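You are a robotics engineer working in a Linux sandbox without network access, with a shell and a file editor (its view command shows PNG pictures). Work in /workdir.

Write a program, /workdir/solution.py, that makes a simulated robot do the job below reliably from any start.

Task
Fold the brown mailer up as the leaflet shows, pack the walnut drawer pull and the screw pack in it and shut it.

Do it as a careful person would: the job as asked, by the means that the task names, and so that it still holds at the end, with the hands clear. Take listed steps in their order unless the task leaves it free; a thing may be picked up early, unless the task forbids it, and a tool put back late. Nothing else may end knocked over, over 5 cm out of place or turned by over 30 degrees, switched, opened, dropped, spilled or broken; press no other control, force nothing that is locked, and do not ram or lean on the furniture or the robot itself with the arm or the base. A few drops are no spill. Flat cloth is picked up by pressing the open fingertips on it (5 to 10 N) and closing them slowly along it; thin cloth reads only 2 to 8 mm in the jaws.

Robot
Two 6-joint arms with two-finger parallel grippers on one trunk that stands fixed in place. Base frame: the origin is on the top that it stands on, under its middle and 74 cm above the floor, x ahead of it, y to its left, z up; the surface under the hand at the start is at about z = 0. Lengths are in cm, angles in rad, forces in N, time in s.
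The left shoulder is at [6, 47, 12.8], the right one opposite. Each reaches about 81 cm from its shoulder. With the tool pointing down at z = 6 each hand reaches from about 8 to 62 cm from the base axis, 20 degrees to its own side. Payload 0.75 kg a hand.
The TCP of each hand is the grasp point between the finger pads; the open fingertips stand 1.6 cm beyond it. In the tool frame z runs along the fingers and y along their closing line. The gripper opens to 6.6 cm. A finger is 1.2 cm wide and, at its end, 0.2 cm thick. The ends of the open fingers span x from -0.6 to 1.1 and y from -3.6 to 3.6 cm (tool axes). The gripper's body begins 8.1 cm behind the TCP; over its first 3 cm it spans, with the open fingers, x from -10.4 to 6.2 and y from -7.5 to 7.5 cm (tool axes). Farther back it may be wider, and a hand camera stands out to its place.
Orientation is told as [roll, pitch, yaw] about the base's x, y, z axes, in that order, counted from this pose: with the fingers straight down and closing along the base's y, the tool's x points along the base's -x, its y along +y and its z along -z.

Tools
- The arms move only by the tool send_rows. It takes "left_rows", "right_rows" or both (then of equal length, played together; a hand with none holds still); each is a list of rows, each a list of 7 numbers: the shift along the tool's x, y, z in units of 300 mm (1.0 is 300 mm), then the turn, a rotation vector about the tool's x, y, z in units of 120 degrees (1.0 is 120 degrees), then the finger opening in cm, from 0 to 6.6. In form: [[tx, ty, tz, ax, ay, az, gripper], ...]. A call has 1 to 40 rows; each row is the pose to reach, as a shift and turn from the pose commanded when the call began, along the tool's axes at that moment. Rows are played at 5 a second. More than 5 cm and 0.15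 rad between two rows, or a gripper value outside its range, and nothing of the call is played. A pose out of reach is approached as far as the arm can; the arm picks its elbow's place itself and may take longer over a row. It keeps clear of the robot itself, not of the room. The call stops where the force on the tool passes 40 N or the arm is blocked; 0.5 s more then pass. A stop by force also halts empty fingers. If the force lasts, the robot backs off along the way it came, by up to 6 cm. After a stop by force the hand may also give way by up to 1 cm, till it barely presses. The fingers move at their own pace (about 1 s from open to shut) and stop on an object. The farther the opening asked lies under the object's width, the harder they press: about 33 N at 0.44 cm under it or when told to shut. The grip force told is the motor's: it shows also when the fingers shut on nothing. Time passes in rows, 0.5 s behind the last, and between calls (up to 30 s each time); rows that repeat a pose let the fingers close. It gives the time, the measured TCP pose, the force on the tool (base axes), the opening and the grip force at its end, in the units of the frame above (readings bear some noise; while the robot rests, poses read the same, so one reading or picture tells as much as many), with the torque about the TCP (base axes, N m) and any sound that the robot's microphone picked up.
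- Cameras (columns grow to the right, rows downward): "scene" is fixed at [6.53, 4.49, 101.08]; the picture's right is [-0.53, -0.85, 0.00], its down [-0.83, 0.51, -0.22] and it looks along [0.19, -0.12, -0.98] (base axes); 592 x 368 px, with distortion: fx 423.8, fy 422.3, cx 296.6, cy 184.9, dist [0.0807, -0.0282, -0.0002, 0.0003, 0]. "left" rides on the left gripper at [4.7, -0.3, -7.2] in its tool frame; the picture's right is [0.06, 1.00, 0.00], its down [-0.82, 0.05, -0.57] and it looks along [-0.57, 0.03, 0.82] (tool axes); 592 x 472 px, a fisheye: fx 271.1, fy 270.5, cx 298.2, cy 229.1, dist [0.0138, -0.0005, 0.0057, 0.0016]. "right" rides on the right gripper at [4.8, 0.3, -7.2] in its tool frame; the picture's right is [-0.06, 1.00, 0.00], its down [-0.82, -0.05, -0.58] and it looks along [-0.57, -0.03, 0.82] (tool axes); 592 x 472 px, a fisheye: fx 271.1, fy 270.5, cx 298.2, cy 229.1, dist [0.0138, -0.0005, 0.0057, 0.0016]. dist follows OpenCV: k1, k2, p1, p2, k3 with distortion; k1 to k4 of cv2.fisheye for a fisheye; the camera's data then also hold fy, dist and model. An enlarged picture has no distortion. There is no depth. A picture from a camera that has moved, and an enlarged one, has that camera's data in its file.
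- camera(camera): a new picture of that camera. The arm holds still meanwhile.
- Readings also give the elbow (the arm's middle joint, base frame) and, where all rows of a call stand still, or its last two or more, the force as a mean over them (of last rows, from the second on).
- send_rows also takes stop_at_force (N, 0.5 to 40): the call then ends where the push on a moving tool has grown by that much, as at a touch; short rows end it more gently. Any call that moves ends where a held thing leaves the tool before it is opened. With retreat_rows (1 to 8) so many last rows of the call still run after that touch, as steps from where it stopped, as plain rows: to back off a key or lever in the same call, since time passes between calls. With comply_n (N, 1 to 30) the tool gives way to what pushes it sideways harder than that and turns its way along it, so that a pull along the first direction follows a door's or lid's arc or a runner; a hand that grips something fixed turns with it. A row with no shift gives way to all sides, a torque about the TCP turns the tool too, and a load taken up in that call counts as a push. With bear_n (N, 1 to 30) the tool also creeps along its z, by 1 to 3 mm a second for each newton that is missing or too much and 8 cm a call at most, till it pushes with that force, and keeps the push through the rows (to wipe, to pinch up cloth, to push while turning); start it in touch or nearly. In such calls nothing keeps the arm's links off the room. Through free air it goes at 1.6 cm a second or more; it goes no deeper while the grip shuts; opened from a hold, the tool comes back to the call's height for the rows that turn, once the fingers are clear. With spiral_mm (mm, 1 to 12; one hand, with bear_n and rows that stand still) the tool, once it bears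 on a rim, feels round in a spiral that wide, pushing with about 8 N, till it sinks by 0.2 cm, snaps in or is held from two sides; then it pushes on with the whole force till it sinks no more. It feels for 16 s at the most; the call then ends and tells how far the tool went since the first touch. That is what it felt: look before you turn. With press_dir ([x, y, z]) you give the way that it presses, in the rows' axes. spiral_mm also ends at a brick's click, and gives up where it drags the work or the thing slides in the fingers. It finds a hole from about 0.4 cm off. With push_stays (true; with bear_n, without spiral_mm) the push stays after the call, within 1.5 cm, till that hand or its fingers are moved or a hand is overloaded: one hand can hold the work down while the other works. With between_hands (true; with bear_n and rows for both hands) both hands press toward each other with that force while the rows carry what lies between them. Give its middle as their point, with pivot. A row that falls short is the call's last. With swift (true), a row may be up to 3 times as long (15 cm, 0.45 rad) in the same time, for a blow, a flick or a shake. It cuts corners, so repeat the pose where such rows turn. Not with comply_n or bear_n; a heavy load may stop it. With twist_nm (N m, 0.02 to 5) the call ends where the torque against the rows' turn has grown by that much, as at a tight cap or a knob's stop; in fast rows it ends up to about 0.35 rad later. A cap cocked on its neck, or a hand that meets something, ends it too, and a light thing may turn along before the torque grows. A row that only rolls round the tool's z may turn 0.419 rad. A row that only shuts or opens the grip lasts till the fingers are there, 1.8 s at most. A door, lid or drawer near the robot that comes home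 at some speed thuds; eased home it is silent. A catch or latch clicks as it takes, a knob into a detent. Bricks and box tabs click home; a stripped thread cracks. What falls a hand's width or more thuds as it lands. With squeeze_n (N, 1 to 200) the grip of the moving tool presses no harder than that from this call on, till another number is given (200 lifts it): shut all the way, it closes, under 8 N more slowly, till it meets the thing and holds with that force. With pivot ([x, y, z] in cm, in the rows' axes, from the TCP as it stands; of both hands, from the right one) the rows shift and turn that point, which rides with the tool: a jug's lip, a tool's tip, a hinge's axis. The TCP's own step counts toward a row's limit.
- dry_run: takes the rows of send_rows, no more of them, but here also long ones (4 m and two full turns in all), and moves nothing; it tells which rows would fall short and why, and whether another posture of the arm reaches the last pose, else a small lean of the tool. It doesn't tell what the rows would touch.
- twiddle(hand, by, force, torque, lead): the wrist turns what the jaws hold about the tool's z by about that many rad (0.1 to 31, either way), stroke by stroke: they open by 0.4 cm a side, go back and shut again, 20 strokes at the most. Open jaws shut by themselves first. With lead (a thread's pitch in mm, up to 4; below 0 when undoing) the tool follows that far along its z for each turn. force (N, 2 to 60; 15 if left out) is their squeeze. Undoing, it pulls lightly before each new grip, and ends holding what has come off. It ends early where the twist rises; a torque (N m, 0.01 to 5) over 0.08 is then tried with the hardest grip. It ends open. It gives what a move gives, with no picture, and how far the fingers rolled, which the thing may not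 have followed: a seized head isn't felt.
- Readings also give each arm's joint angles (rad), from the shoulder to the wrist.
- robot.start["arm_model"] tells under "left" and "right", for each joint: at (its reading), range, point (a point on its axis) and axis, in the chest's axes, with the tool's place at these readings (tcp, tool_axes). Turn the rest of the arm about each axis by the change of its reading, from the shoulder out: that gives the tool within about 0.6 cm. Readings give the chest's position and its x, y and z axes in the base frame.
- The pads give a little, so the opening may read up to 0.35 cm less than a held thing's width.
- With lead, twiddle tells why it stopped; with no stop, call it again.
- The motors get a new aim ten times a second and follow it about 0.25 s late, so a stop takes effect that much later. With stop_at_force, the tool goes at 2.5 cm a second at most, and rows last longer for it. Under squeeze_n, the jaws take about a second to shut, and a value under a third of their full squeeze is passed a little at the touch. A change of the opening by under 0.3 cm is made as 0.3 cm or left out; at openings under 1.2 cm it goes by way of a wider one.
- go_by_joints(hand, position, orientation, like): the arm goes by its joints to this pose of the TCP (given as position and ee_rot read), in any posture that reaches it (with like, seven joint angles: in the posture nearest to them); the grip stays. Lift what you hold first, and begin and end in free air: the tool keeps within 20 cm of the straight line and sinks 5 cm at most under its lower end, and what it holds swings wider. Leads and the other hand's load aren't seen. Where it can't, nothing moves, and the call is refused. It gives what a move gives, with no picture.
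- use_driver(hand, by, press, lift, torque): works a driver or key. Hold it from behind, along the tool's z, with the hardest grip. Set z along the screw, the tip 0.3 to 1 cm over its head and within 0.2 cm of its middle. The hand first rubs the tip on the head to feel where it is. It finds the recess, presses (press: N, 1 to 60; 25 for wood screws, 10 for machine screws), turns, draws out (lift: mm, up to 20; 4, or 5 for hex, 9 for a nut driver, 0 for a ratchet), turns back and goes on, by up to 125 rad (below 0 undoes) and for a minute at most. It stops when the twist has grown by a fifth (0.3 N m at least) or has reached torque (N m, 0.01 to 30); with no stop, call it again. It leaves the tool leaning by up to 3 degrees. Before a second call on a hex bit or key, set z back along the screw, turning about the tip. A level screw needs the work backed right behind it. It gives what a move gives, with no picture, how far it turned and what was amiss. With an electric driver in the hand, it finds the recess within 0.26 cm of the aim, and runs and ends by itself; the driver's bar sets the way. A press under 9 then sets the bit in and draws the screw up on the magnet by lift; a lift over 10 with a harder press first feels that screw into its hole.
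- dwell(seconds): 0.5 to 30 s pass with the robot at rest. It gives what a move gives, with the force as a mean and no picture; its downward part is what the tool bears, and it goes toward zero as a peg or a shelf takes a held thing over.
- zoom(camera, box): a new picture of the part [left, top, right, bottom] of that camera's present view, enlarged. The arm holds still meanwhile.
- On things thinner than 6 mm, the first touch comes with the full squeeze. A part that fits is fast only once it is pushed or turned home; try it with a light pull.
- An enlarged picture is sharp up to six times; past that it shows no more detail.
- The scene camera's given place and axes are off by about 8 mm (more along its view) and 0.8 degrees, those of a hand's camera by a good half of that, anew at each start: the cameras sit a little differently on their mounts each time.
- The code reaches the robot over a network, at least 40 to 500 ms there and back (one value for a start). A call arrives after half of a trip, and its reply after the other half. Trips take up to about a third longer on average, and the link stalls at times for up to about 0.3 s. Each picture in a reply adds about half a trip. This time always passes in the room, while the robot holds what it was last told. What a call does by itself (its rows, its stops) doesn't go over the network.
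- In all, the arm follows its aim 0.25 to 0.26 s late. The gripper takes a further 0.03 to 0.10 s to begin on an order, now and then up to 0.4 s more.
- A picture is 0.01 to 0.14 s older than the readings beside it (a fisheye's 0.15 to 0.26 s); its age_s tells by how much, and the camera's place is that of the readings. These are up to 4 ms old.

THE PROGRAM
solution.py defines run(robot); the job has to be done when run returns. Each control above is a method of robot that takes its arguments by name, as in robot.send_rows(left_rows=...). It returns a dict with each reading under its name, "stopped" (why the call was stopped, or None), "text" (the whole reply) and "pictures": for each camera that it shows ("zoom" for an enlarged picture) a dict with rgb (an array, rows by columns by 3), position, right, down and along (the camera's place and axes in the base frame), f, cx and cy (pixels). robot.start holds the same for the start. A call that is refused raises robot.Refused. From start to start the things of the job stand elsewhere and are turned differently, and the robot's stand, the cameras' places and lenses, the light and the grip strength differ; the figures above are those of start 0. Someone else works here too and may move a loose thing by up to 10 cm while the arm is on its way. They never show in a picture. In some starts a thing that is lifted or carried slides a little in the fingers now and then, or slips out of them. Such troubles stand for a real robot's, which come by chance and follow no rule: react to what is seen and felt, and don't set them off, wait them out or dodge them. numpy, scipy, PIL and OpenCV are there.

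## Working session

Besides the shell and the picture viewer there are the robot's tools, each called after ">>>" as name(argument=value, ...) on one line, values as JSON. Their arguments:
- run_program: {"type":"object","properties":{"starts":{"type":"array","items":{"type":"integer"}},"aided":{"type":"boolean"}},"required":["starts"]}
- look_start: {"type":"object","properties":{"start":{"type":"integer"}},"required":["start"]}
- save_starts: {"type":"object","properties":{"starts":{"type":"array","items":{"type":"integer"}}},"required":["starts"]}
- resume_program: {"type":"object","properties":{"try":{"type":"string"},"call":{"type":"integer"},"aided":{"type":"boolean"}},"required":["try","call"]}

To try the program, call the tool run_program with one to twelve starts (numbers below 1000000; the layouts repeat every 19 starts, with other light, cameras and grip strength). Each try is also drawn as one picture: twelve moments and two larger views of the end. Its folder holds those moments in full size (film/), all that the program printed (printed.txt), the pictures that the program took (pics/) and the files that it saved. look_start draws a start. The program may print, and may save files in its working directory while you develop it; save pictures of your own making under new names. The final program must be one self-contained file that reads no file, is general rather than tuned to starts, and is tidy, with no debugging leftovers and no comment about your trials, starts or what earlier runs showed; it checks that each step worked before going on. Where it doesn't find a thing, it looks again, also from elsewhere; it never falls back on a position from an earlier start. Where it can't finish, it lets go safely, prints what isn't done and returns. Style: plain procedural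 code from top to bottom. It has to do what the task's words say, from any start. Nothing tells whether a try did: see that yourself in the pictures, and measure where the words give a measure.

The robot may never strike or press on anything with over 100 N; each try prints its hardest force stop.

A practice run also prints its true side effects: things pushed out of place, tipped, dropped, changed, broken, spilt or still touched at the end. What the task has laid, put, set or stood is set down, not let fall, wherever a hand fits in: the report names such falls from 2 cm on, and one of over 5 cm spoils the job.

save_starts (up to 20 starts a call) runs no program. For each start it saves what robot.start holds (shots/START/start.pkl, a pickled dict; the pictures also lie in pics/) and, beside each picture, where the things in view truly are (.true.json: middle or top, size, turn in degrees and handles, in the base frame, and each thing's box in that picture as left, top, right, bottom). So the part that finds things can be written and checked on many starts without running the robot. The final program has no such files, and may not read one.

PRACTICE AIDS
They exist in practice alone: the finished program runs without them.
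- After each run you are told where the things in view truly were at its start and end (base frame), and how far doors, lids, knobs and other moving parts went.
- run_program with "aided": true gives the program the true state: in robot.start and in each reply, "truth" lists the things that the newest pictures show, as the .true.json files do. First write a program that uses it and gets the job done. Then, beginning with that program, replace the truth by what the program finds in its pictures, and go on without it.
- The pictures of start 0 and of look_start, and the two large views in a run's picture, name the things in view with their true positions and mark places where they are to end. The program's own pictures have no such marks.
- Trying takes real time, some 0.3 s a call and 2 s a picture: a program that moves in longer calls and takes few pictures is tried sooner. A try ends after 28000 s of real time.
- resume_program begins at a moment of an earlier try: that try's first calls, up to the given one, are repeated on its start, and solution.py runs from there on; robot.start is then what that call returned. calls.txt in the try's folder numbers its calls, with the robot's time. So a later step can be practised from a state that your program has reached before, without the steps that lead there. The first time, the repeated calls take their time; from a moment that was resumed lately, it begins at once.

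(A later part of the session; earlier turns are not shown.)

```bash
cd /workdir; ls; ls src dev tmp runs | head -150; cat mk st see
```

```text
__pycache__
dev
mk
pics
runs
see
shots
solution.py
src
st
start0
tmp
dev:
__pycache__
e.py
e_back.py
e_ear.py
e_front.py
harness.py
lib.py
mock.py
mot.py
off.py
opt.py
vis0.py

runs:
002_start9
003_start4
004_start7
005_start7
005_start8
005_start9
006_start6
006_start7
007_start7
008_start7
009_start7
010_start7
011_start7
012_start7
013_start7
014_start7
015_start7
016_start7
017_start7
018_start7
019_start7
020_start7
021_start7
022_start7
023_start7
024_start7
025_start7
026_start7
027_start7
028_start7
029_start7
030_start7
031_start7
032_start7
033_start7
034_start7
035_start7
036_start7
037_start7
038_start7

src:
a_base.py
b_see.py
c_model.py
d_fold.py
e_pack.py

tmp:
a.png
an1.py
an2.py
an3.py
an4.py
an5.py
an6.py
an7.py
b.png
c.png
m.py
mont.py
o.py
rect.py
t.py
tr.py
#!/bin/bash
# mk experiment.py : build solution.py from the sources, the harness and an experiment
cd /workdir; cat src/*.py dev/harness.py "$@" > solution.py; python3 -m py_compile solution.py
#!/usr/bin/env python3
# st run call : write state_<call>.pkl from the run's log
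import pickle,sys
d,n=sys.argv[1],int(sys.argv[2]); e=[e for e in pickle.load(open(f'/workdir/runs/{d}/log.pkl','rb')) if e['n']==n][0]
j=pickle.load(open('/workdir/runs/016_start7/state_40.pkl','rb'))[3] if 'scene' not in e else e['scene']
import glob
f=glob.glob(f'/workdir/runs/{d}/state_*.pkl')
if f: j=pickle.load(open(f[0],'rb'))[3]
j.update(e['JOB']); j['reading']=e['r'] if 'left_position' in e['r'] else e['reading']
pickle.dump((n,e['ARM'],e['BOX'],j),open(f'/workdir/runs/{d}/state_{n}.pkl','wb')); print(e['name'])
#!/bin/bash
# see [cols [width]] : notes of the newest run, and a montage of its pictures
cd /workdir; d=$(ls -d runs/* | tail -1); echo $d; cat $d/notes.txt; ls $d/p/*.png >/dev/null 2>&1 && python3 tmp/mont.py tmp/a.png ${1:-4} ${2:-400} $(ls $d/p/*.png | tail -${3:-12})
```

```bash
cd /workdir; cat src/a_base.py src/c_model.py
```

```text
"""Fold the brown mailer, pack the drawer pull and the screw pack in it, and shut it.

Lengths are in cm. The mailer's frame has its origin on the table under the middle of its
floor: u runs along its length to the right, v from the front wall to the lid, w upward.
"""
import re

import cv2
import numpy as np
from scipy.optimize import least_squares
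from scipy.spatial.distance import cdist
from scipy.spatial.transform import Rotation

HANDS = ("left", "right")
SIDE = {"left": -1, "right": 1}
OTHER = {"left": "right", "right": "left"}
POLE_RADIUS = 4.0   # the room that the camera pole on the base axis needs
FREE_AHEAD = 42.0   # the table is used up to this x; the leaflet stands beyond it

JOB = {}    # the robot, its last reading and what is known of the room
ARM = {}    # for each hand: where it is meant to be, what it was told, its calibration
BOX = {}    # the mailer's place and the angle of each crease


class Trouble(Exception):
    """Something keeps the job from going on."""


# ---------------------------------------------------------------- geometry

def unit(v):
    v = np.asarray(v, float)
    return v / np.linalg.norm(v, axis=-1, keepdims=True)


def rot_x(a):
    c, s = np.cos(a), np.sin(a)
    return np.array([[1, 0, 0], [0, c, -s], [0, s, c]])


def rot_y(a):
    c, s = np.cos(a), np.sin(a)
    return np.array([[c, 0, s], [0, 1, 0], [-s, 0, c]])


def rot_z(a):
    c, s = np.cos(a), np.sin(a)
    return np.array([[c, -s, 0], [s, c, 0], [0, 0, 1]])


def turn(vector):
    return cv2.Rodrigues(np.array(vector, float))[0]


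def turn_vector(matrix):
    return Rotation.from_matrix(matrix).as_rotvec()


def wrap(angle):
    return (angle + np.pi) % (2 * np.pi) - np.pi


# ---------------------------------------------------------------- the arms

SHOULDER = {"left": np.array([6.0, 47.0, 12.8]), "right": np.array([6.0, -47.0, 12.8])}
JOINT_SIGN = {"left": np.array([-1, 1, 1, -1, 1, -1]), "right": np.ones(6)}
JOINT_LOW = np.array([-2.9, -1.7, 0.32, -2.9, -1.75, -2.9])
JOINT_HIGH = np.array([2.9, 1.15, 3.0, 2.9, 2.1, 2.9])
UPPER_ARM, FOREARM, HAND_LENGTH, ELBOW_KINK = 30.585, 30.0, 19.97, 0.196
FLANGE_TO_TOOL = np.array([[0, 0, 1], [0, 1, 0], [-1, 0, 0.0]])
TOOL_DOWN = np.diag([-1.0, 1.0, -1.0])
TIP = np.array([0.25, 0.0, 1.6])                       # between the fingertips, tool axes
OPEN = 6.6
STRAIGHT = 0.22                                        # a wrist that is bent less than this
SAG = np.array([0, 2.55, 2.05, 12, 6, 20]) * 1e-3      # rad that a joint gives for each N m
DRAG = np.array([2.3, 2.3, 2.3, 1.0, 2.0, 3.5]) * 1e-3  # rad that an unloaded joint trails
STIFFNESS = np.array([45, 265, 235, 80, 120, 30])       # N m for each rad


def links(hand, q):
    """The TCP's pose, and a point and the axis of each joint."""
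    waist = rot_z(q[0])
    upper = waist @ rot_y(q[1] + ELBOW_KINK - np.pi / 2)
    fore = upper @ rot_y(q[2] - ELBOW_KINK) @ rot_x(q[3])
    flange = fore @ rot_y(q[4]) @ rot_x(q[5])
    elbow = SHOULDER[hand] + upper[:, 0] * UPPER_ARM
    wrist = elbow + fore[:, 0] * FOREARM
    points = np.array([SHOULDER[hand], SHOULDER[hand], elbow, wrist, wrist, wrist])
    axes = np.array([[0, 0, 1], waist[:, 1], waist[:, 1], fore[:, 0], fore[:, 1], flange[:, 0]])
    return wrist + flange[:, 0] * HAND_LENGTH, flange @ FLANGE_TO_TOOL, points, axes


def tip_pose(hand, q):
    tcp, R = links(hand, q)[:2]
    return tcp + R @ TIP, R


def joints_for(hand, tip, R, near=None, wrist=1):
    """The joint angles that bring the fingertips to a pose, the wrist bent down (1), up (-1) or as in `near`."""
    w = tip - R @ TIP - R[:, 2] * HAND_LENGTH - SHOULDER[hand]
    waist = np.arctan2(w[1], w[0])
    bend = np.arccos(np.clip((w @ w - UPPER_ARM ** 2 - FOREARM ** 2) / (2 * UPPER_ARM * FOREARM), -1, 1))
    rise = np.arctan2(w[2], np.hypot(w[0], w[1]))
    rise += np.arctan2(FOREARM * np.sin(bend), UPPER_ARM + FOREARM * np.cos(bend))
    M = (rot_z(waist) @ rot_y(bend - rise)).T @ R @ FLANGE_TO_TOOL.T
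    a, b, c = np.arctan2(M[1, 0], -M[2, 0]), np.arccos(np.clip(M[0, 0], -1, 1)), np.arctan2(M[0, 1], M[0, 2])
    arm = [waist, np.pi / 2 - ELBOW_KINK - rise, bend + ELBOW_KINK]
    both = np.array([arm + [a, b, c], arm + [wrap(a + np.pi), -b, wrap(c + np.pi)]])
    return both[int(wrist < 0) if near is None else np.argmin(np.abs(both - near).sum(1))]


def weight_torques(hand, q):
    _, R, points, axes = links(hand, q)
    masses = ((0.8, (points[1] + points[2]) / 2, 2), (0.9, (points[2] + points[3]) / 2, 3),
              (0.85, points[3] + R @ [-1.0, 0, 10], 6))
    torques = np.zeros(6)
    for mass, middle, n in masses:
        lever = middle - points[:n]
        torques[:n] += 0.0981 * mass * (lever[:, 0] * axes[:n, 1] - lever[:, 1] * axes[:n, 0])
    return torques


def lead_for(hand, q, push):
    """How far the motors must be told beyond q for the fingertips to push with that force."""
    tcp, R, points, axes = links(hand, q)
    return np.cross(axes, tcp + R @ TIP - points) @ push / 100 / STIFFNESS


def command_for(hand, q, way, lead=0.0):
    """What the motors must be told for the joints to come to rest at q, moving in the sense `way`."""
    give = SAG * weight_torques(hand, q) - lead
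    return q - ARM[hand]["offset"] - give + way * (DRAG + 0.62 * np.abs(give))


def read_joints(hand):
    reading = JOB["reading"]
    near = np.array(reading[hand + "_joint angles"])[[0, 1, 3, 4, 5, 6]] * JOINT_SIGN[hand]
    if abs(near[4]) < 0.3:
        return near
    R = Rotation.from_euler("xyz", reading[hand + "_ee_rot"]).as_matrix() @ TOOL_DOWN
    return joints_for(hand, reading[hand + "_position"] + R @ TIP, R, near)


def where(hand):
    """The fingertips' true pose."""
    return tip_pose(hand, read_joints(hand) + ARM[hand]["offset"])


def opening(hand):
    return JOB["reading"][hand + "_gripper_width"]


def take_reading(reply):
    JOB["reading"] = reply
    JOB["heard"] += reply["text"].count("click")


def adopt_pose(hand):
    """Carry on from where the arm is, after a call that ended elsewhere than planned."""
    arm = ARM[hand]
    arm["q"] = read_joints(hand) + arm["offset"]
    arm.update(told=links(hand, command_for(hand, arm["q"], np.zeros(6)))[:2], push=np.zeros(3), sure=False)


def jump(hand, q):
    """Go by the joints through free air. This also makes the commanded pose exactly known."""
    arm = ARM[hand]
    way = np.clip((q - arm["q"]) / 0.01, -1, 1)
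    command = command_for(hand, q, way)
    tcp, R = links(hand, command)[:2]
    reply = JOB["robot"].go_by_joints(
        hand=hand, position=tcp.tolist(), like=np.insert(command * JOINT_SIGN[hand], 2, 0).tolist(),
        orientation=Rotation.from_matrix(R @ TOOL_DOWN).as_euler("xyz").tolist())
    take_reading(reply)
    arm.update(q=q, way=way, told=(tcp, R), sure=True)
    if reply["stopped"]:
        adopt_pose(hand)


def row_for(hand, origin, q, grip, push):
    arm, (tcp0, R0) = ARM[hand], origin
    lead = lead_for(hand, q, push)
    change = q + lead - arm["q"] - lead_for(hand, arm["q"], arm["push"])
    way = np.clip(arm["way"] + change / 0.002, -1, 1)
    tcp, R = links(hand, command_for(hand, q, way, lead))[:2]
    arm.update(q=q, way=way, grip=grip, push=push, told=(tcp, R))
    return np.r_[R0.T @ (tcp - tcp0) / 30, turn_vector(R0.T @ R) / np.radians(120), round(grip, 3)].tolist()


def play(tracks, **options):
    """Send equally long lists of (joints, opening, push), one entry a row. False if they were cut short.

    With the wrist straight the force reading means nothing, so such stretches are crossed by the joints.
    Card that gives way between the fingers counts as a lost hold, which matters only when carrying.
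    """
    while any(tracks.values()):
        count = 40
        for hand, track in tracks.items():
            straight = [abs(q[4]) < STRAIGHT for q, _, _ in track[:-1]] + [False]
            beyond = straight.index(False)
            if beyond or track[0][0][4] * ARM[hand]["q"][4] < 0:
                jump(hand, track[beyond][0])
                track[:beyond] = [track[beyond]] * beyond
            count = min(count, (straight + [True]).index(True, beyond))
        origins = {hand: ARM[hand]["told"] for hand in tracks}
        rows = {hand + "_rows": [row_for(hand, origins[hand], *entry) for entry in track[:count]] for hand, track in tracks.items()}
        reply = JOB["robot"].send_rows(**rows, **options)
        take_reading(reply)
        if reply["stopped"] or "out of reach" in reply["text"]:
            length = len(next(iter(tracks.values())))
            tracks = {h: [(ARM[h]["q"], ARM[h]["grip"], ARM[h]["push"])] * length for h in HANDS} | tracks
            for hand in HANDS:
                adopt_pose(hand)
            if JOB.get("carrying") or "left the tool" not in reply["text"]:
                return False
            count = int((re.findall(r"row (\d+)", reply["stopped"]) + [count])[0])
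        tracks = {hand: track[count:] for hand, track in tracks.items()}
    return True


def to(hand, tip=None, R=None, grip=None, finger=0, speed=8.0, wrist=0, wait=0, push=(0, 0, 0)):
    """A way point for `move`. A pose or grip left out stays; speed is in cm/s, wait in rows, push in N.

    With finger = 1 or -1, `tip` is the place for the fingertip on that side of the tool's y.
    With wrist = 1 or -1 the arm goes by its joints to that posture, else the hand goes straight.
    """
    return {hand: dict(tip=tip, R=R, grip=grip, finger=finger, speed=speed, wrist=wrist, wait=wait,
                       push=np.array(push, float))}


def leg(hand, states, goal):
    """The joints on the way to one way point, the share of the time at which each is passed,
    the opening at the end, and the rows that it needs."""
    q0, grip0, push0 = states[hand]
    p0, R0 = tip_pose(hand, q0)
    grip = grip0 if goal["grip"] is None else float(np.clip(goal["grip"], 0, OPEN))
    R1 = R0 if goal["R"] is None else goal["R"]
    p1 = p0 if goal["tip"] is None else goal["tip"] - goal["finger"] * grip / 2 * R1[:, 1]
    if goal["wrist"]:
        qs = free_path(hand, states, joints_for(hand, p1, R1, wrist=goal["wrist"]), max(grip, grip0))
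    else:
        spin, qs = turn_vector(R1 @ R0.T), [q0]
        for t in np.linspace(0, 1, 13)[1:]:
            qs.append(joints_for(hand, p0 + t * (p1 - p0), turn(t * spin) @ R0, qs[-1]))
        qs = np.array(qs)
    steps = np.abs(np.diff(qs, axis=0)).max(1)
    if steps.max() > 1.5 or (qs < JOINT_LOW - 0.1).any() or (qs > JOINT_HIGH + 0.1).any():
        raise Trouble(f"the {hand} arm cannot follow its path")
    poses = [tip_pose(hand, q) for q in qs]
    rows = np.cumsum([0] + [max(5 * np.linalg.norm(b[0] - a[0]) / goal["speed"], np.linalg.norm(b[1] - a[1]) / 0.165,
                                step / 0.2, 1e-6) for a, b, step in zip(poses, poses[1:], steps)])
    needed = max(rows[-1] + np.linalg.norm(goal["push"] - push0) / 8, abs(grip - grip0) / 1.3, 1)
    return qs, rows / rows[-1], grip, int(np.ceil(needed - 0.02))


def move(*points, **options):
    """Pass through way points; two joined with | are reached together."""
    tracks = {h: [(ARM[h]["q"], ARM[h]["grip"], ARM[h]["push"])] for h in HANDS}
    for point in points:
        legs = {h: leg(h, {k: track[-1] for k, track in tracks.items()}, goal) for h, goal in point.items()}
        n = max(rows for *_, rows in legs.values())
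        shares = np.minimum(np.arange(1, n + max(goal["wait"] for goal in point.values()) + 1) / n, 1)
        for h in HANDS:
            state = _, grip0, push0 = tracks[h][-1]
            for t in shares:
                if h in point:
                    qs, times, grip, _ = legs[h]
                    q = np.array([np.interp(t, times, joint) for joint in qs.T])
                    state = q, (1 - t) * grip0 + t * grip, (1 - t) * push0 + t * point[h]["push"]
                tracks[h].append(state)
    return play({h: tracks[h][1:] for h in HANDS if any(h in point for point in points)}, **options)


def pointing(along, camera_side=None, closing=None):
    """Tool axes with the fingers along a direction and the camera, or the closing line, toward another."""
    z = unit(along)
    y = unit(np.cross(z, camera_side) if closing is None else closing - z * np.dot(closing, z))
    return np.column_stack([np.cross(y, z), y, z])


def rest_pose(hand):
    s = SIDE[hand]
    return np.array([31.0, -s * 40.0, 22.0]), pointing([0, 0, -1], [-1, -s * 0.6, 0])


# ---------------------------------------------------------------- the mailer's panels

UP = np.array([0.0, 0.0, 1.0])

# name: (the panel that it hangs on, the way out from its crease, the crease's distance, its outline when flat)
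PANELS = {
    "floor": (None, (0, 0), 0, [(-9.32, -5.15), (9.32, -5.15), (9.32, 5.15), (-9.32, 5.15)]),
    "front wall": ("floor", (0, -1), 5.15, [(-9, -5.15), (-9, -10.42), (-1.1, -10.42), (-0.78, -9.64), (0, -9.32),
                                            (0.78, -9.64), (1.1, -10.42), (9, -10.42), (9, -5.15)]),
    "back wall": ("floor", (0, 1), 5.15, [(9, 5.15), (9, 10.45), (-9, 10.45), (-9, 5.15)]),
    "lid": ("back wall", (0, 1), 10.45, [(8.22, 10.45), (8.22, 20.41), (-8.22, 20.41), (-8.22, 10.45)]),
    "tuck flap": ("lid", (0, 1), 20.41, [(7.7, 20.41), (7.7, 23), (7.15, 24.42), (5.6, 25.1),
                                         (-5.6, 25.1), (-7.15, 24.42), (-7.7, 23), (-7.7, 20.41)])}
for side, s in SIDE.items():
    for name, parent, crease, outline in (
            ("front ear", "front wall", 9.0, [(9, -10.22), (11.2, -10.07), (13.66, -8.63), (13.66, -5.88), (13.28, -5.49), (9, -5.49)]),
            ("back ear", "back wall", 9.0, [(9, 5.49), (13.28, 5.49), (13.66, 5.88), (13.66, 8.63), (11.2, 10.07), (9, 10.22)]),
            ("lid wing", "lid", 8.22, [(8.22, 10.75), (9.65, 11.23), (10.6, 12.03), (12.55, 14.95), (12.55, 18.2), (8.22, 19.78)]),
            ("outer wall", "floor", 9.32, [(9.32, -5.28), (14.63, -5.28), (14.63, 5.28), (9.32, 5.28)]),
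            ("wall top", side + " outer wall", 14.63, [(14.63, -4.88), (15.31, -4.84), (15.31, 4.84), (14.63, 4.88)]),
            ("inner wall", side + " wall top", 15.31, [(15.31, -4.84), (20.3, -4.54), (20.3, 4.54), (15.31, 4.84)])):
        PANELS[f"{side} {name}"] = (parent, (s, 0), crease, [(s * u, v) for u, v in outline[::s]])


def way(u, v, w):
    """A direction of the mailer's frame in the base frame."""
    return box_axes() @ np.array([u, v, w], float)


def panel_frame(name, state):
    """The turn and shift that take points (u, v, height over the card's middle) of a flat panel to their place."""
    parent, (a, b), crease, _ = PANELS[name]
    if parent is None:
        return rot_z(state["yaw"]), np.array([state["x"], state["y"], CARD / 2])
    R, shift = panel_frame(parent, state)
    fold, hinge = turn(np.radians(state.get(name, 0)) * np.array([b, -a, 0])), crease * np.array([a, b, 0])
    return R @ fold, shift + R @ (hinge - fold @ hinge)


def on(name, along, out, inside=0.0, angle=None):
    """The place on a panel that lies so far along and out from its crease, if the crease had that angle."""
    _, (a, b), crease, _ = PANELS[name]
    R, shift = panel_frame(name, BOX if angle is None else BOX | {name: angle})
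    return shift + R @ [a * (crease + out) + abs(b) * along, b * (crease + out) + abs(a) * along, inside]


def reaching(hand, rise, swing=0.0, roll=0.0):
    """Tool axes for a hand that comes from its own side, `rise` degrees from above and `swing` degrees
    from the front. Without roll one finger is over the other and the camera is toward the lid."""
    s, rise, swing = SIDE[hand], np.radians(rise), np.radians(swing)
    along = way(-s * np.cos(rise) * np.cos(swing), np.cos(rise) * np.sin(swing), -np.sin(rise))
    return pointing(along, way(s * np.sin(swing), np.cos(swing), 0)) @ rot_z(s * np.radians(roll))


def finger_toward(R, direction):
    return np.sign(R[:, 1] @ direction)


def card_points():
    """Points along the edges of all panels, as they stand now."""
    points = []
    for name, (*_, outline) in PANELS.items():
        R, shift = panel_frame(name, BOX)
        for a, b in zip(outline, outline[1:] + outline[:1]):
            points.append(np.linspace(a, b, int(np.hypot(*np.subtract(a, b)) / 1.5) + 1, endpoint=False) @ R[:, :2].T + shift)
    return np.concatenate(points)


# ---------------------------------------------------------------- ways through free air

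def hand_balls(hand, q, grip):
    """Middles and radii of balls that cover a hand."""
    balls = [(4.7, 0, -8, 2.2), (-8.5, 0, -11.8, 3.5), (-4.5, 0, -11.8, 3.3), (0, 0, -14, 3.6), (0, 0, -20, 4)]
    for f in (-1, 1):
        balls += [(0.25, f * grip / 2, 1, 0.7), (0, f * (grip / 2 + 0.7), -1.5, 1.5), (0, f * (grip / 2 + 1), -4.5, 2.6),
                  (0, f * 6, -8.6, 2.3), (0, f * 2.5, -8.6, 2.6)]
    balls, (tcp, R) = np.array(balls), links(hand, q)[:2]
    return tcp + balls[:, :3] @ R.T, balls[:, 3]


def free_path(hand, states, goal, grip):
    """Joints from here to a goal. The arm draws back as far as it must to keep clear of everything."""
    start, card = states[hand][0], card_points()
    others, other_radii = hand_balls(OTHER[hand], *states[OTHER[hand]][:2])

    def room(q):
        middles, radii = hand_balls(hand, q, grip)
        x, y, z = middles.T
        gaps = [z, cdist(middles, card).min(1), (cdist(middles, others) - other_radii).min(1) - 1,
                np.hypot(x, y) - POLE_RADIUS, FREE_AHEAD + 0.5 * z - x]
        return np.minimum(np.min(gaps - radii, axis=1), 4.0)

    best = None
    for share, back in [(0, 0)] + [(share, back) for share in (0.12, 0.25, 0.4, 0.6, 0.8, 1) for back in (0, 1)]:
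        a, b = start.copy(), goal.copy()
        for q in (a, b):
            q[:3] += share * ([SIDE[hand] * 0.8 if back else q[0], -0.9, 1.9] - q[:3])
        qs = np.concatenate([np.linspace(start, a, 6)[:-1], np.linspace(a, b, 17), np.linspace(b, goal, 6)[1:]])
        gaps = np.array([room(q) for q in qs])
        gone = np.r_[0, np.cumsum(np.abs(np.diff(qs, axis=0)) @ [4, 4, 3, 1.5, 2, 0.7])][:, None]
        wanted = np.minimum(np.minimum(gaps[0] + gone, gaps[-1] + gone[-1] - gone), 4.0)
        cost = np.max(wanted - gaps) + 1.5 * share
        if best is None or cost < best[0]:
            best = cost, qs
        if best[0] < 1.5 * share + 0.2:
            break
    return best[1]
```

```bash
cd /workdir; cat src/d_fold.py src/e_pack.py dev/harness.py dev/e.py
```

```text
# ---------------------------------------------------------------- folding

WORK_PLACE = np.array([18.0, 0.0, -np.pi / 2])


def slide_box(goal):
    """Press on the card with both hands and carry it toward a place, by a limited turn."""
    start = np.array([BOX["x"], BOX["y"], BOX["yaw"]])
    change = np.r_[goal[:2] - start[:2], np.clip(wrap(goal[2] - start[2]), -0.9, 0.9)]
    spots = {h: box_axes().T @ rot_z(-change[2] / 2) @ [0, -s * 8.5, 0] + [0, 2, 0] for h, s in SIDE.items()}

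    begin_at = {h: at(*spots[h]) for h in HANDS}

    def both(height, force=0, **how):
        point = {}
        for hand, s in SIDE.items():
            tip = at(*spots[hand])
            ahead = (tip - begin_at[hand]) / max(np.linalg.norm(tip - begin_at[hand]), 0.5)
            point |= to(hand, tip + height * UP, pointing([0, s * 0.45, -1], [0, -s, 0]), 0,
                        push=force * (0.55 * ahead - UP), **how)
        return point

    path = [both(6, speed=18, wrist=1), both(0.5, speed=6), both(0.5, 6)]
    for t in np.linspace(0, 1, 5)[1:]:
        BOX.update(zip(("x", "y", "yaw"), start + t * change))
        path.append(both(0.5, 6, speed=5))
    return move(*path, both(0.5, 6, wait=1), both(0.5, 4), both(0.5, 2), both(0.5), both(0.9, speed=1), both(5))


def hold(hand, u, v, rise, swing, grip=6.0):
    """Way points that pin the card to the table with both fingertips."""
    R = reaching(hand, rise, swing, 90)
    return [to(hand, at(u, v, 3), R, grip, speed=15, wrist=1), to(hand, at(u, v, CARD + 0.5 * np.cos(np.radians(rise))), speed=5), to(hand, push=-20 * UP)]


def lift_off(hand, height=3.0):
    tip = tip_pose(hand, ARM[hand]["q"])[0]
    return [to(hand), to(hand, tip + 0.6 * UP, speed=2), to(hand, tip + height * UP)]


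def fingertip(hand, finger):
    tip, R = where(hand)
    return tip + finger * opening(hand) / 2 * R[:, 1]


def pry(hand, name, along, length, R, force):
    """Push the lower fingertip against a flat panel's edge and lift it, so that it stays off the table.

    A fingertip that is pushed along the table digs in, so it feels for the table first and skims just over it.
    """
    f = finger_toward(R, -UP)
    inward = on(name, along, 0, 0, 0) - on(name, along, 1, 0, 0)
    length += 0.5 * abs(inward @ R[:, 0])
    edge = on(name, along, length, 0, 0)

    def near(depth, height, **how):
        return to(hand, edge + depth * inward + height * UP, R, OPEN, f, **how)

    def lifted(angle, out, force, speed=3):
        return to(hand, on(name, along, length + out, 0, angle) + shift, finger=f, speed=speed,
                  push=force * (on(name, along, 0, 0, angle) - on(name, along, 1, 0, angle)))

    move(near(-1.5, 2.5, speed=18, wrist=-1), near(-1.5, 0.5, speed=5), near(-1.5, -0.2, speed=1.5))
    edge[2] = fingertip(hand, f)[2] + 0.03
    move(near(-1.5, 0.15, speed=1), near(-0.6, 0.06, speed=1.5))
    miss = fingertip(hand, f) - (edge - 0.6 * inward + 0.06 * UP)
    for depth in np.arange(0.1, 1.1, 0.16):
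        move(near(depth - miss @ inward, -miss[2], speed=1.5))
        shift = fingertip(hand, f) - edge
        if depth - shift @ inward > 0.1 and np.dot(JOB["reading"][hand + "_ft_force"], inward) < -7:
            break
    say('pry: table', round(edge[2], 2), 'miss', box_axes().T @ miss, 'depth', round(depth, 2), box_axes().T @ shift, JOB['reading'][hand + '_ft_force'])
    shift += edge - on(name, along, length, 0, 0)
    move(lifted(5, -0.15, force, 1), *[lifted(angle, -0.1, force) for angle in (12, 19, 26, 33, 40)])
    status('up')
    move(lifted(40, 0.2, 0), lifted(30, 1.5, 0))


def touch(hand, name, along, out, angle, R, finger, gap=0.0, **how):
    """The way point at which a fingertip lies on a panel's outer face, with its crease at that angle."""
    inward = on(name, along, out, 1, angle) - on(name, along, out, 0, angle)
    gap += CARD / 2 + 0.5 * abs(inward @ R[:, 0]) + 0.22 * max(finger * inward @ R[:, 1], 0)
    return to(hand, on(name, along, out, -gap, angle), R, finger=finger, **how)


def keyed(hand, angle, keys):
    """Tool axes between keys of (crease angle, rise, swing, roll)."""
    keys = np.array(keys, float)
    return reaching(hand, *[np.interp(angle, keys[:, 0], column) for column in keys.T[1:]])


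def hold_floor(hand, u, v, rise, swing):
    """Way points that pin the floor with one fingertip, the front wall standing between the fingers."""
    R = reaching(hand, rise, swing, 94)
    f = finger_toward(R, way(0, 1, 0))
    return [to(hand, at(u, v, 8), R, OPEN, f, speed=15, wrist=1), to(hand, at(u, v, 1.2), finger=f),
            to(hand, at(u, v, 0.5), finger=f, speed=2), to(hand, push=-16 * UP)]


def fold_ear(hand, end):
    """Sweep an ear inward with one finger, then pinch it against its wall so that it stays square.

    The sweep is low, so that it does not tip the wall in and jam the ear on the card under it.
    """
    name, s = f"{hand} {end} ear", 1 if end == "back" else -1

    def finger_at(out, inside, height, rise, swing=0, grip=3.3, **how):
        R = reaching(hand, rise, -s * swing, 90)
        return to(hand, on(name, s * (5.15 + height), out, inside, 0), R, grip, finger_toward(R, way(0, -s, 0)), **how)

    move(finger_at(6, -2.5, 3, 36, 22, speed=18, wrist=-1), finger_at(3.9, -1.2, 1.3, 36, 22)); status('ready')
    move(finger_at(2.9, 2, 1.3, 36, 10, speed=5)); status('p1')
    move(finger_at(0.5, 2.7, 1.4, 36, speed=5)); status('p2')
    move(finger_at(-2, 2.7, 2.4, 30, speed=5)); status('p3')
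    move(finger_at(-2, 0.7, 2.4, 30, grip=0.9, speed=4, wait=10)); status('p4'); snap(name, hand)
    move(finger_at(-2, 2.7, 2.4, 30, speed=4, wait=2), finger_at(7, 2.7, 2.4, 30))
    BOX[name] = 90


def get_under(hand, pivot, angle, R, wrist, start, end):
    """The other hand lifts the front wall, so that the card tips back about the line v = pivot;
    this hand slides its lower fingertip under it, from start to end, and the card is let down on it."""
    lifter, s, low = OTHER[hand], SIDE[hand], finger_toward(R, -UP)
    wall_top, upright = on("front wall", -3.2 * s, 3.8), reaching(lifter, 75, 0, 90)

    def tipped(angle):
        tilt = turn(-np.radians(angle) * way(1, 0, 0))
        return to(lifter, at(0, pivot, 0) + tilt @ (wall_top - at(0, pivot, 0)), tilt @ upright, speed=4)

    move(to(hand, at(*start, 3), R, OPEN, low, speed=18, wrist=wrist), to(lifter, wall_top + 4 * UP, upright, 3, speed=18, wrist=1))
    move(to(lifter, wall_top), to(lifter, grip=0, wait=2)); status('pinch')
    move(tipped(angle / 2), tipped(angle) | to(hand, at(*start, 0.85), finger=low)); status('tipped'); snap('tipped', hand)
    move(to(hand, at(*end, 0.85), finger=low, speed=5)); status('in')
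    move(tipped(angle / 2), tipped(1.5), to(lifter, grip=OPEN), to(lifter, wall_top + 4 * UP)); status('let down')


def raise_side(hand):
    """Raise a side wall, roll it over the ears and pinch it till its tab clicks into the floor."""
    s = SIDE[hand]
    outer, top, inner = (f"{hand} {name}" for name in ("outer wall", "wall top", "inner wall"))
    R = reaching(hand, 35)
    low = finger_toward(R, -UP)
    get_under(hand, 5.3, 13, R, -1, (19 * s, -8), (19 * s, -3)); sync()
    move(*hold_floor(OTHER[hand], -4.8 * s, -2.5, 67, -45)); sync()

    def lifting(angle, out=9.5, **how):
        return touch(hand, outer, -2, out, angle, reaching(hand, 35 - angle / 8), low, **how)

    move(*[lifting(a) for a in (15, 30, 45, 60)]); status('60')
    move(*[lifting(a) for a in (75, 90)], lifting(100, wait=20)); status('100')
    move(*[lifting(a) for a in (80, 60, 40)], lifting(35, 14))
    BOX[outer] = 52; sync('down'); mark('raised')


def roll_over(hand):
    s = SIDE[hand]
    outer, top, inner = (f"{hand} {name}" for name in ("outer wall", "wall top", "inner wall"))

    def pushing(angle, back=0.0, **how):
        return to(hand, on(outer, -2, 11, 0, angle) + way(s * (0.4 + back), 0, -1.8), reaching(hand, 64), 0, **how)

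    move(pushing(52, 3, speed=18, wrist=1), pushing(52)); status('again')
    move(*[pushing(a, speed=5) for a in (65, 78, 90)]); status('90')
    BOX[outer] = 90
    for BOX[top], BOX[inner], out, rise, behind in ((15, 10, 3.2, 64, 9.7), (40, 12, 2.8, 64, 9.7), (65, 12, 2.3, 64, 9.7), (90, 12, 2, 66, 9.6),
                                                    (100, 25, 2.2, 72, 9.5), (100, 50, 3, 80, 9.5), (95, 75, 3.8, 86, 9.5)):
        tip, R = on(inner, -2, out, -0.2), reaching(hand, rise)
        grip = (at(s * behind, 0, 0) - tip) @ way(s, 0, 0) / np.sin(np.radians(rise))
        move(to(hand, tip, R, grip, finger_toward(R, way(-s, 0, 0)), speed=3)); status(f'roll {BOX[top]} {BOX[inner]}')
    move(to(hand, grip=0, wait=4)); status('pinched'); snap('pinch', hand)
    move(to(hand, grip=3, wait=2), *lift_off(hand, 7))
    BOX[top] = BOX[inner] = 90


# ---------------------------------------------------------------- the goods

GOODS = {"screw pack": (6.2, 3.6, 2.2), "walnut drawer pull": (11.6, 2.2, 2.6)}


def from_above(heading):
    """Tool axes straight down, with the camera toward that heading."""
    return pointing(-UP, [np.cos(heading), np.sin(heading), 0])


def pick_up(hand, name, place, heading):
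    """Take a thing by its sides and lift it. False if the fingers came up empty."""
    _, width, height = GOODS[name]
    tip, R = np.r_[place, height - 1.5], from_above(heading)
    move(to(hand, tip + 5 * UP, R, OPEN, speed=18, wrist=1), to(hand, tip, speed=6, wait=1),
         to(hand, grip=width + 0.3), to(hand, grip=0, wait=2), to(hand, tip + 6 * UP))
    return abs(opening(hand) - width) < 0.6


def set_down(hand, name, place, heading):
    _, width, height = GOODS[name]
    tip = np.r_[place, height - 1.45]
    move(to(hand, tip + 6 * UP, from_above(heading), speed=14), to(hand, tip + UP), to(hand, tip, speed=2.5),
         to(hand, grip=width + 1.5, wait=2), to(hand, tip + 5 * UP))



# ---------------- development harness
import pickle, json, time, sys, os, copy, traceback
np.set_printoptions(precision=2,suppress=True,linewidth=200)
class Spy:
    def __init__(s,robot,n=0): s.robot=robot; s.start=robot.start; s.Refused=robot.Refused; s.n=n; s.log=[]; s.truth=robot.start.get('truth',[]); s.tag=''
    def __getattr__(s,name):
        def f(**kw):
            r=getattr(s.robot,name)(**kw); s.n+=1
            if r.get('truth'): s.truth=r['truth']
            ex=[l for l in r['text'].split('\n') if not l.startswith(('left_','right_','chest','clock','left joints','right joints','taken','stops so far')) and 'of its own' not in l]
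            if ex: say('  !',s.n,' / '.join(ex))
            e=dict(n=s.n,name=name,kw={k:v for k,v in kw.items() if 'rows' not in k},r={k:v for k,v in r.items() if k not in('pictures','text')},ARM=copy.deepcopy(ARM),BOX=copy.deepcopy(BOX),JOB={k:copy.deepcopy(v) for k,v in JOB.items() if k not in('robot','scene','first_views','reading')},reading={k:v for k,v in JOB['reading'].items() if k not in('pictures','text','truth','arm_model')},tag=s.tag)
            for k,p in (r.get('pictures') or {}).items():
                os.makedirs('p',exist_ok=True); fn=f"p/{s.n:03d}_{kw['camera']}_{s.tag}.png"; cv2.imwrite(fn,p['rgb'][...,::-1]); e['pic']=dict({a:b for a,b in p.items() if a!='rgb'},file=fn)
            s.log.append(e)
            if r['stopped'] and STRICT and 'left the tool' not in r['stopped']: raise RuntimeError('stopped')
            return r
        return f
def say(*a):
    with open('notes.txt','a') as f: print(*a,file=f)
def truth(): return {t['name'].replace('brown mailer','').strip():t for t in JOB['robot'].truth}
def ang(n): return truth()[n]['now']
def local(p): return box_axes().T@(p-at(0,0,0))
SHOWN={}
def status(tag=''):
    if 'MARK' in tag: SHOWN.clear()
    T=truth(); m=T.get('')
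    s=' '.join(f"{''.join(w[0] for w in n.split())}={t['now']:.{0 if abs(t['now'])>9.9 else 1}f}" for n,t in sorted(T.items()) if 'now' in t and abs(t['now']-SHOWN.get(n,0))>1.5 and not SHOWN.update({n:t['now']}))
    say(f"[{JOB['robot'].n} {JOB['reading']['clock']:.0f}s] {tag}:",s,(f"| {m['centre'][0]},{m['centre'][1]},{m['yaw']:.0f}"+(f" t{m['tilt']}" if m['tilt'] else '') if m else ''),'|',*[f"{h[0]}{np.round(10*box_axes().T@(where(h)[0]-tip_pose(h,ARM[h]['q'])[0])).astype(int)}"+(f"g{opening(h):.2f}" if abs(opening(h)-ARM[h]['grip'])>0.15 else '') for h in HANDS])
def mark(tag):
    n=JOB['robot'].n; status('MARK '+tag)
    pickle.dump((n,ARM,BOX,{k:v for k,v in JOB.items() if k!='robot'}),open(f'state_{n}.pkl','wb'))
def snap(tag,*cams):
    JOB['robot'].tag=tag.replace(' ','_')
    for c in cams or ('scene',):
        if c=='scene': look_closely(np.array([at(u,v,w) for u in(-18,18) for v in(-10,14) for w in(0,10)]))
        else: look(c)
    JOB['robot'].tag=''
def start_dev(robot,body,resume=None):
    spy=Spy(robot)
    try:
        if resume:
            n,a,b,j=pickle.load(open(resume,'rb')); spy.n=n; ARM.update(a); BOX.update(b); JOB.update(j); JOB['robot']=spy
        body(spy)
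    except Exception:
        say(traceback.format_exc())
    finally:
        pickle.dump(spy.log,open('log.pkl','wb'))
def true_box(T=None):
    T=T or truth(); st={n:T[n]['now'] if n in T else BOX.get(n,0) for n in PANELS if n!='floor'}
    m=T.get('')
    if m:
        yaw=np.radians(m['yaw']); st.update(x=m['centre'][0],y=m['centre'][1],yaw=yaw)
    return st
def sync(tag='sync'):
    BOX.update(true_box()); BOX['x']+=JOB.get('dx',0); BOX['y']+=JOB.get('dy',0); status(tag)
def linger(s): take_reading(JOB['robot'].dwell(seconds=s))
MOCK=False; STRICT=True

def check(name,a,tol=25):
    BOX[name]=a; status(f'{a}')
    if not MOCK and name in truth() and abs(ang(name)-a)>tol: snap('bad','left','right','scene'); raise Trouble('off')
L,Rr='left','right'
def body(robot):
    W='back wall'; R=reaching(Rr,30,-36,126); f=finger_toward(reaching(Rr,35,5,180),-UP)
    B=lambda a,**k: touch(Rr,W,6,10.8,a,R,f,**k)
    move(to(Rr,on(W,10,12,0,60),R,OPEN,f,speed=18,wrist=1),B(70),B(100,wait=10)); snap('n',Rr); status('nudge'); move(B(70),to(Rr,on(W,16,12,0,60),finger=f)); snap('n',Rr); mark('nudged')
    roll_over(Rr); move(*lift_off(L,8)); sync(); mark('right')
def run(robot): start_dev(robot,body,'/workdir/runs/035_start7/state_169.pkl')
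```

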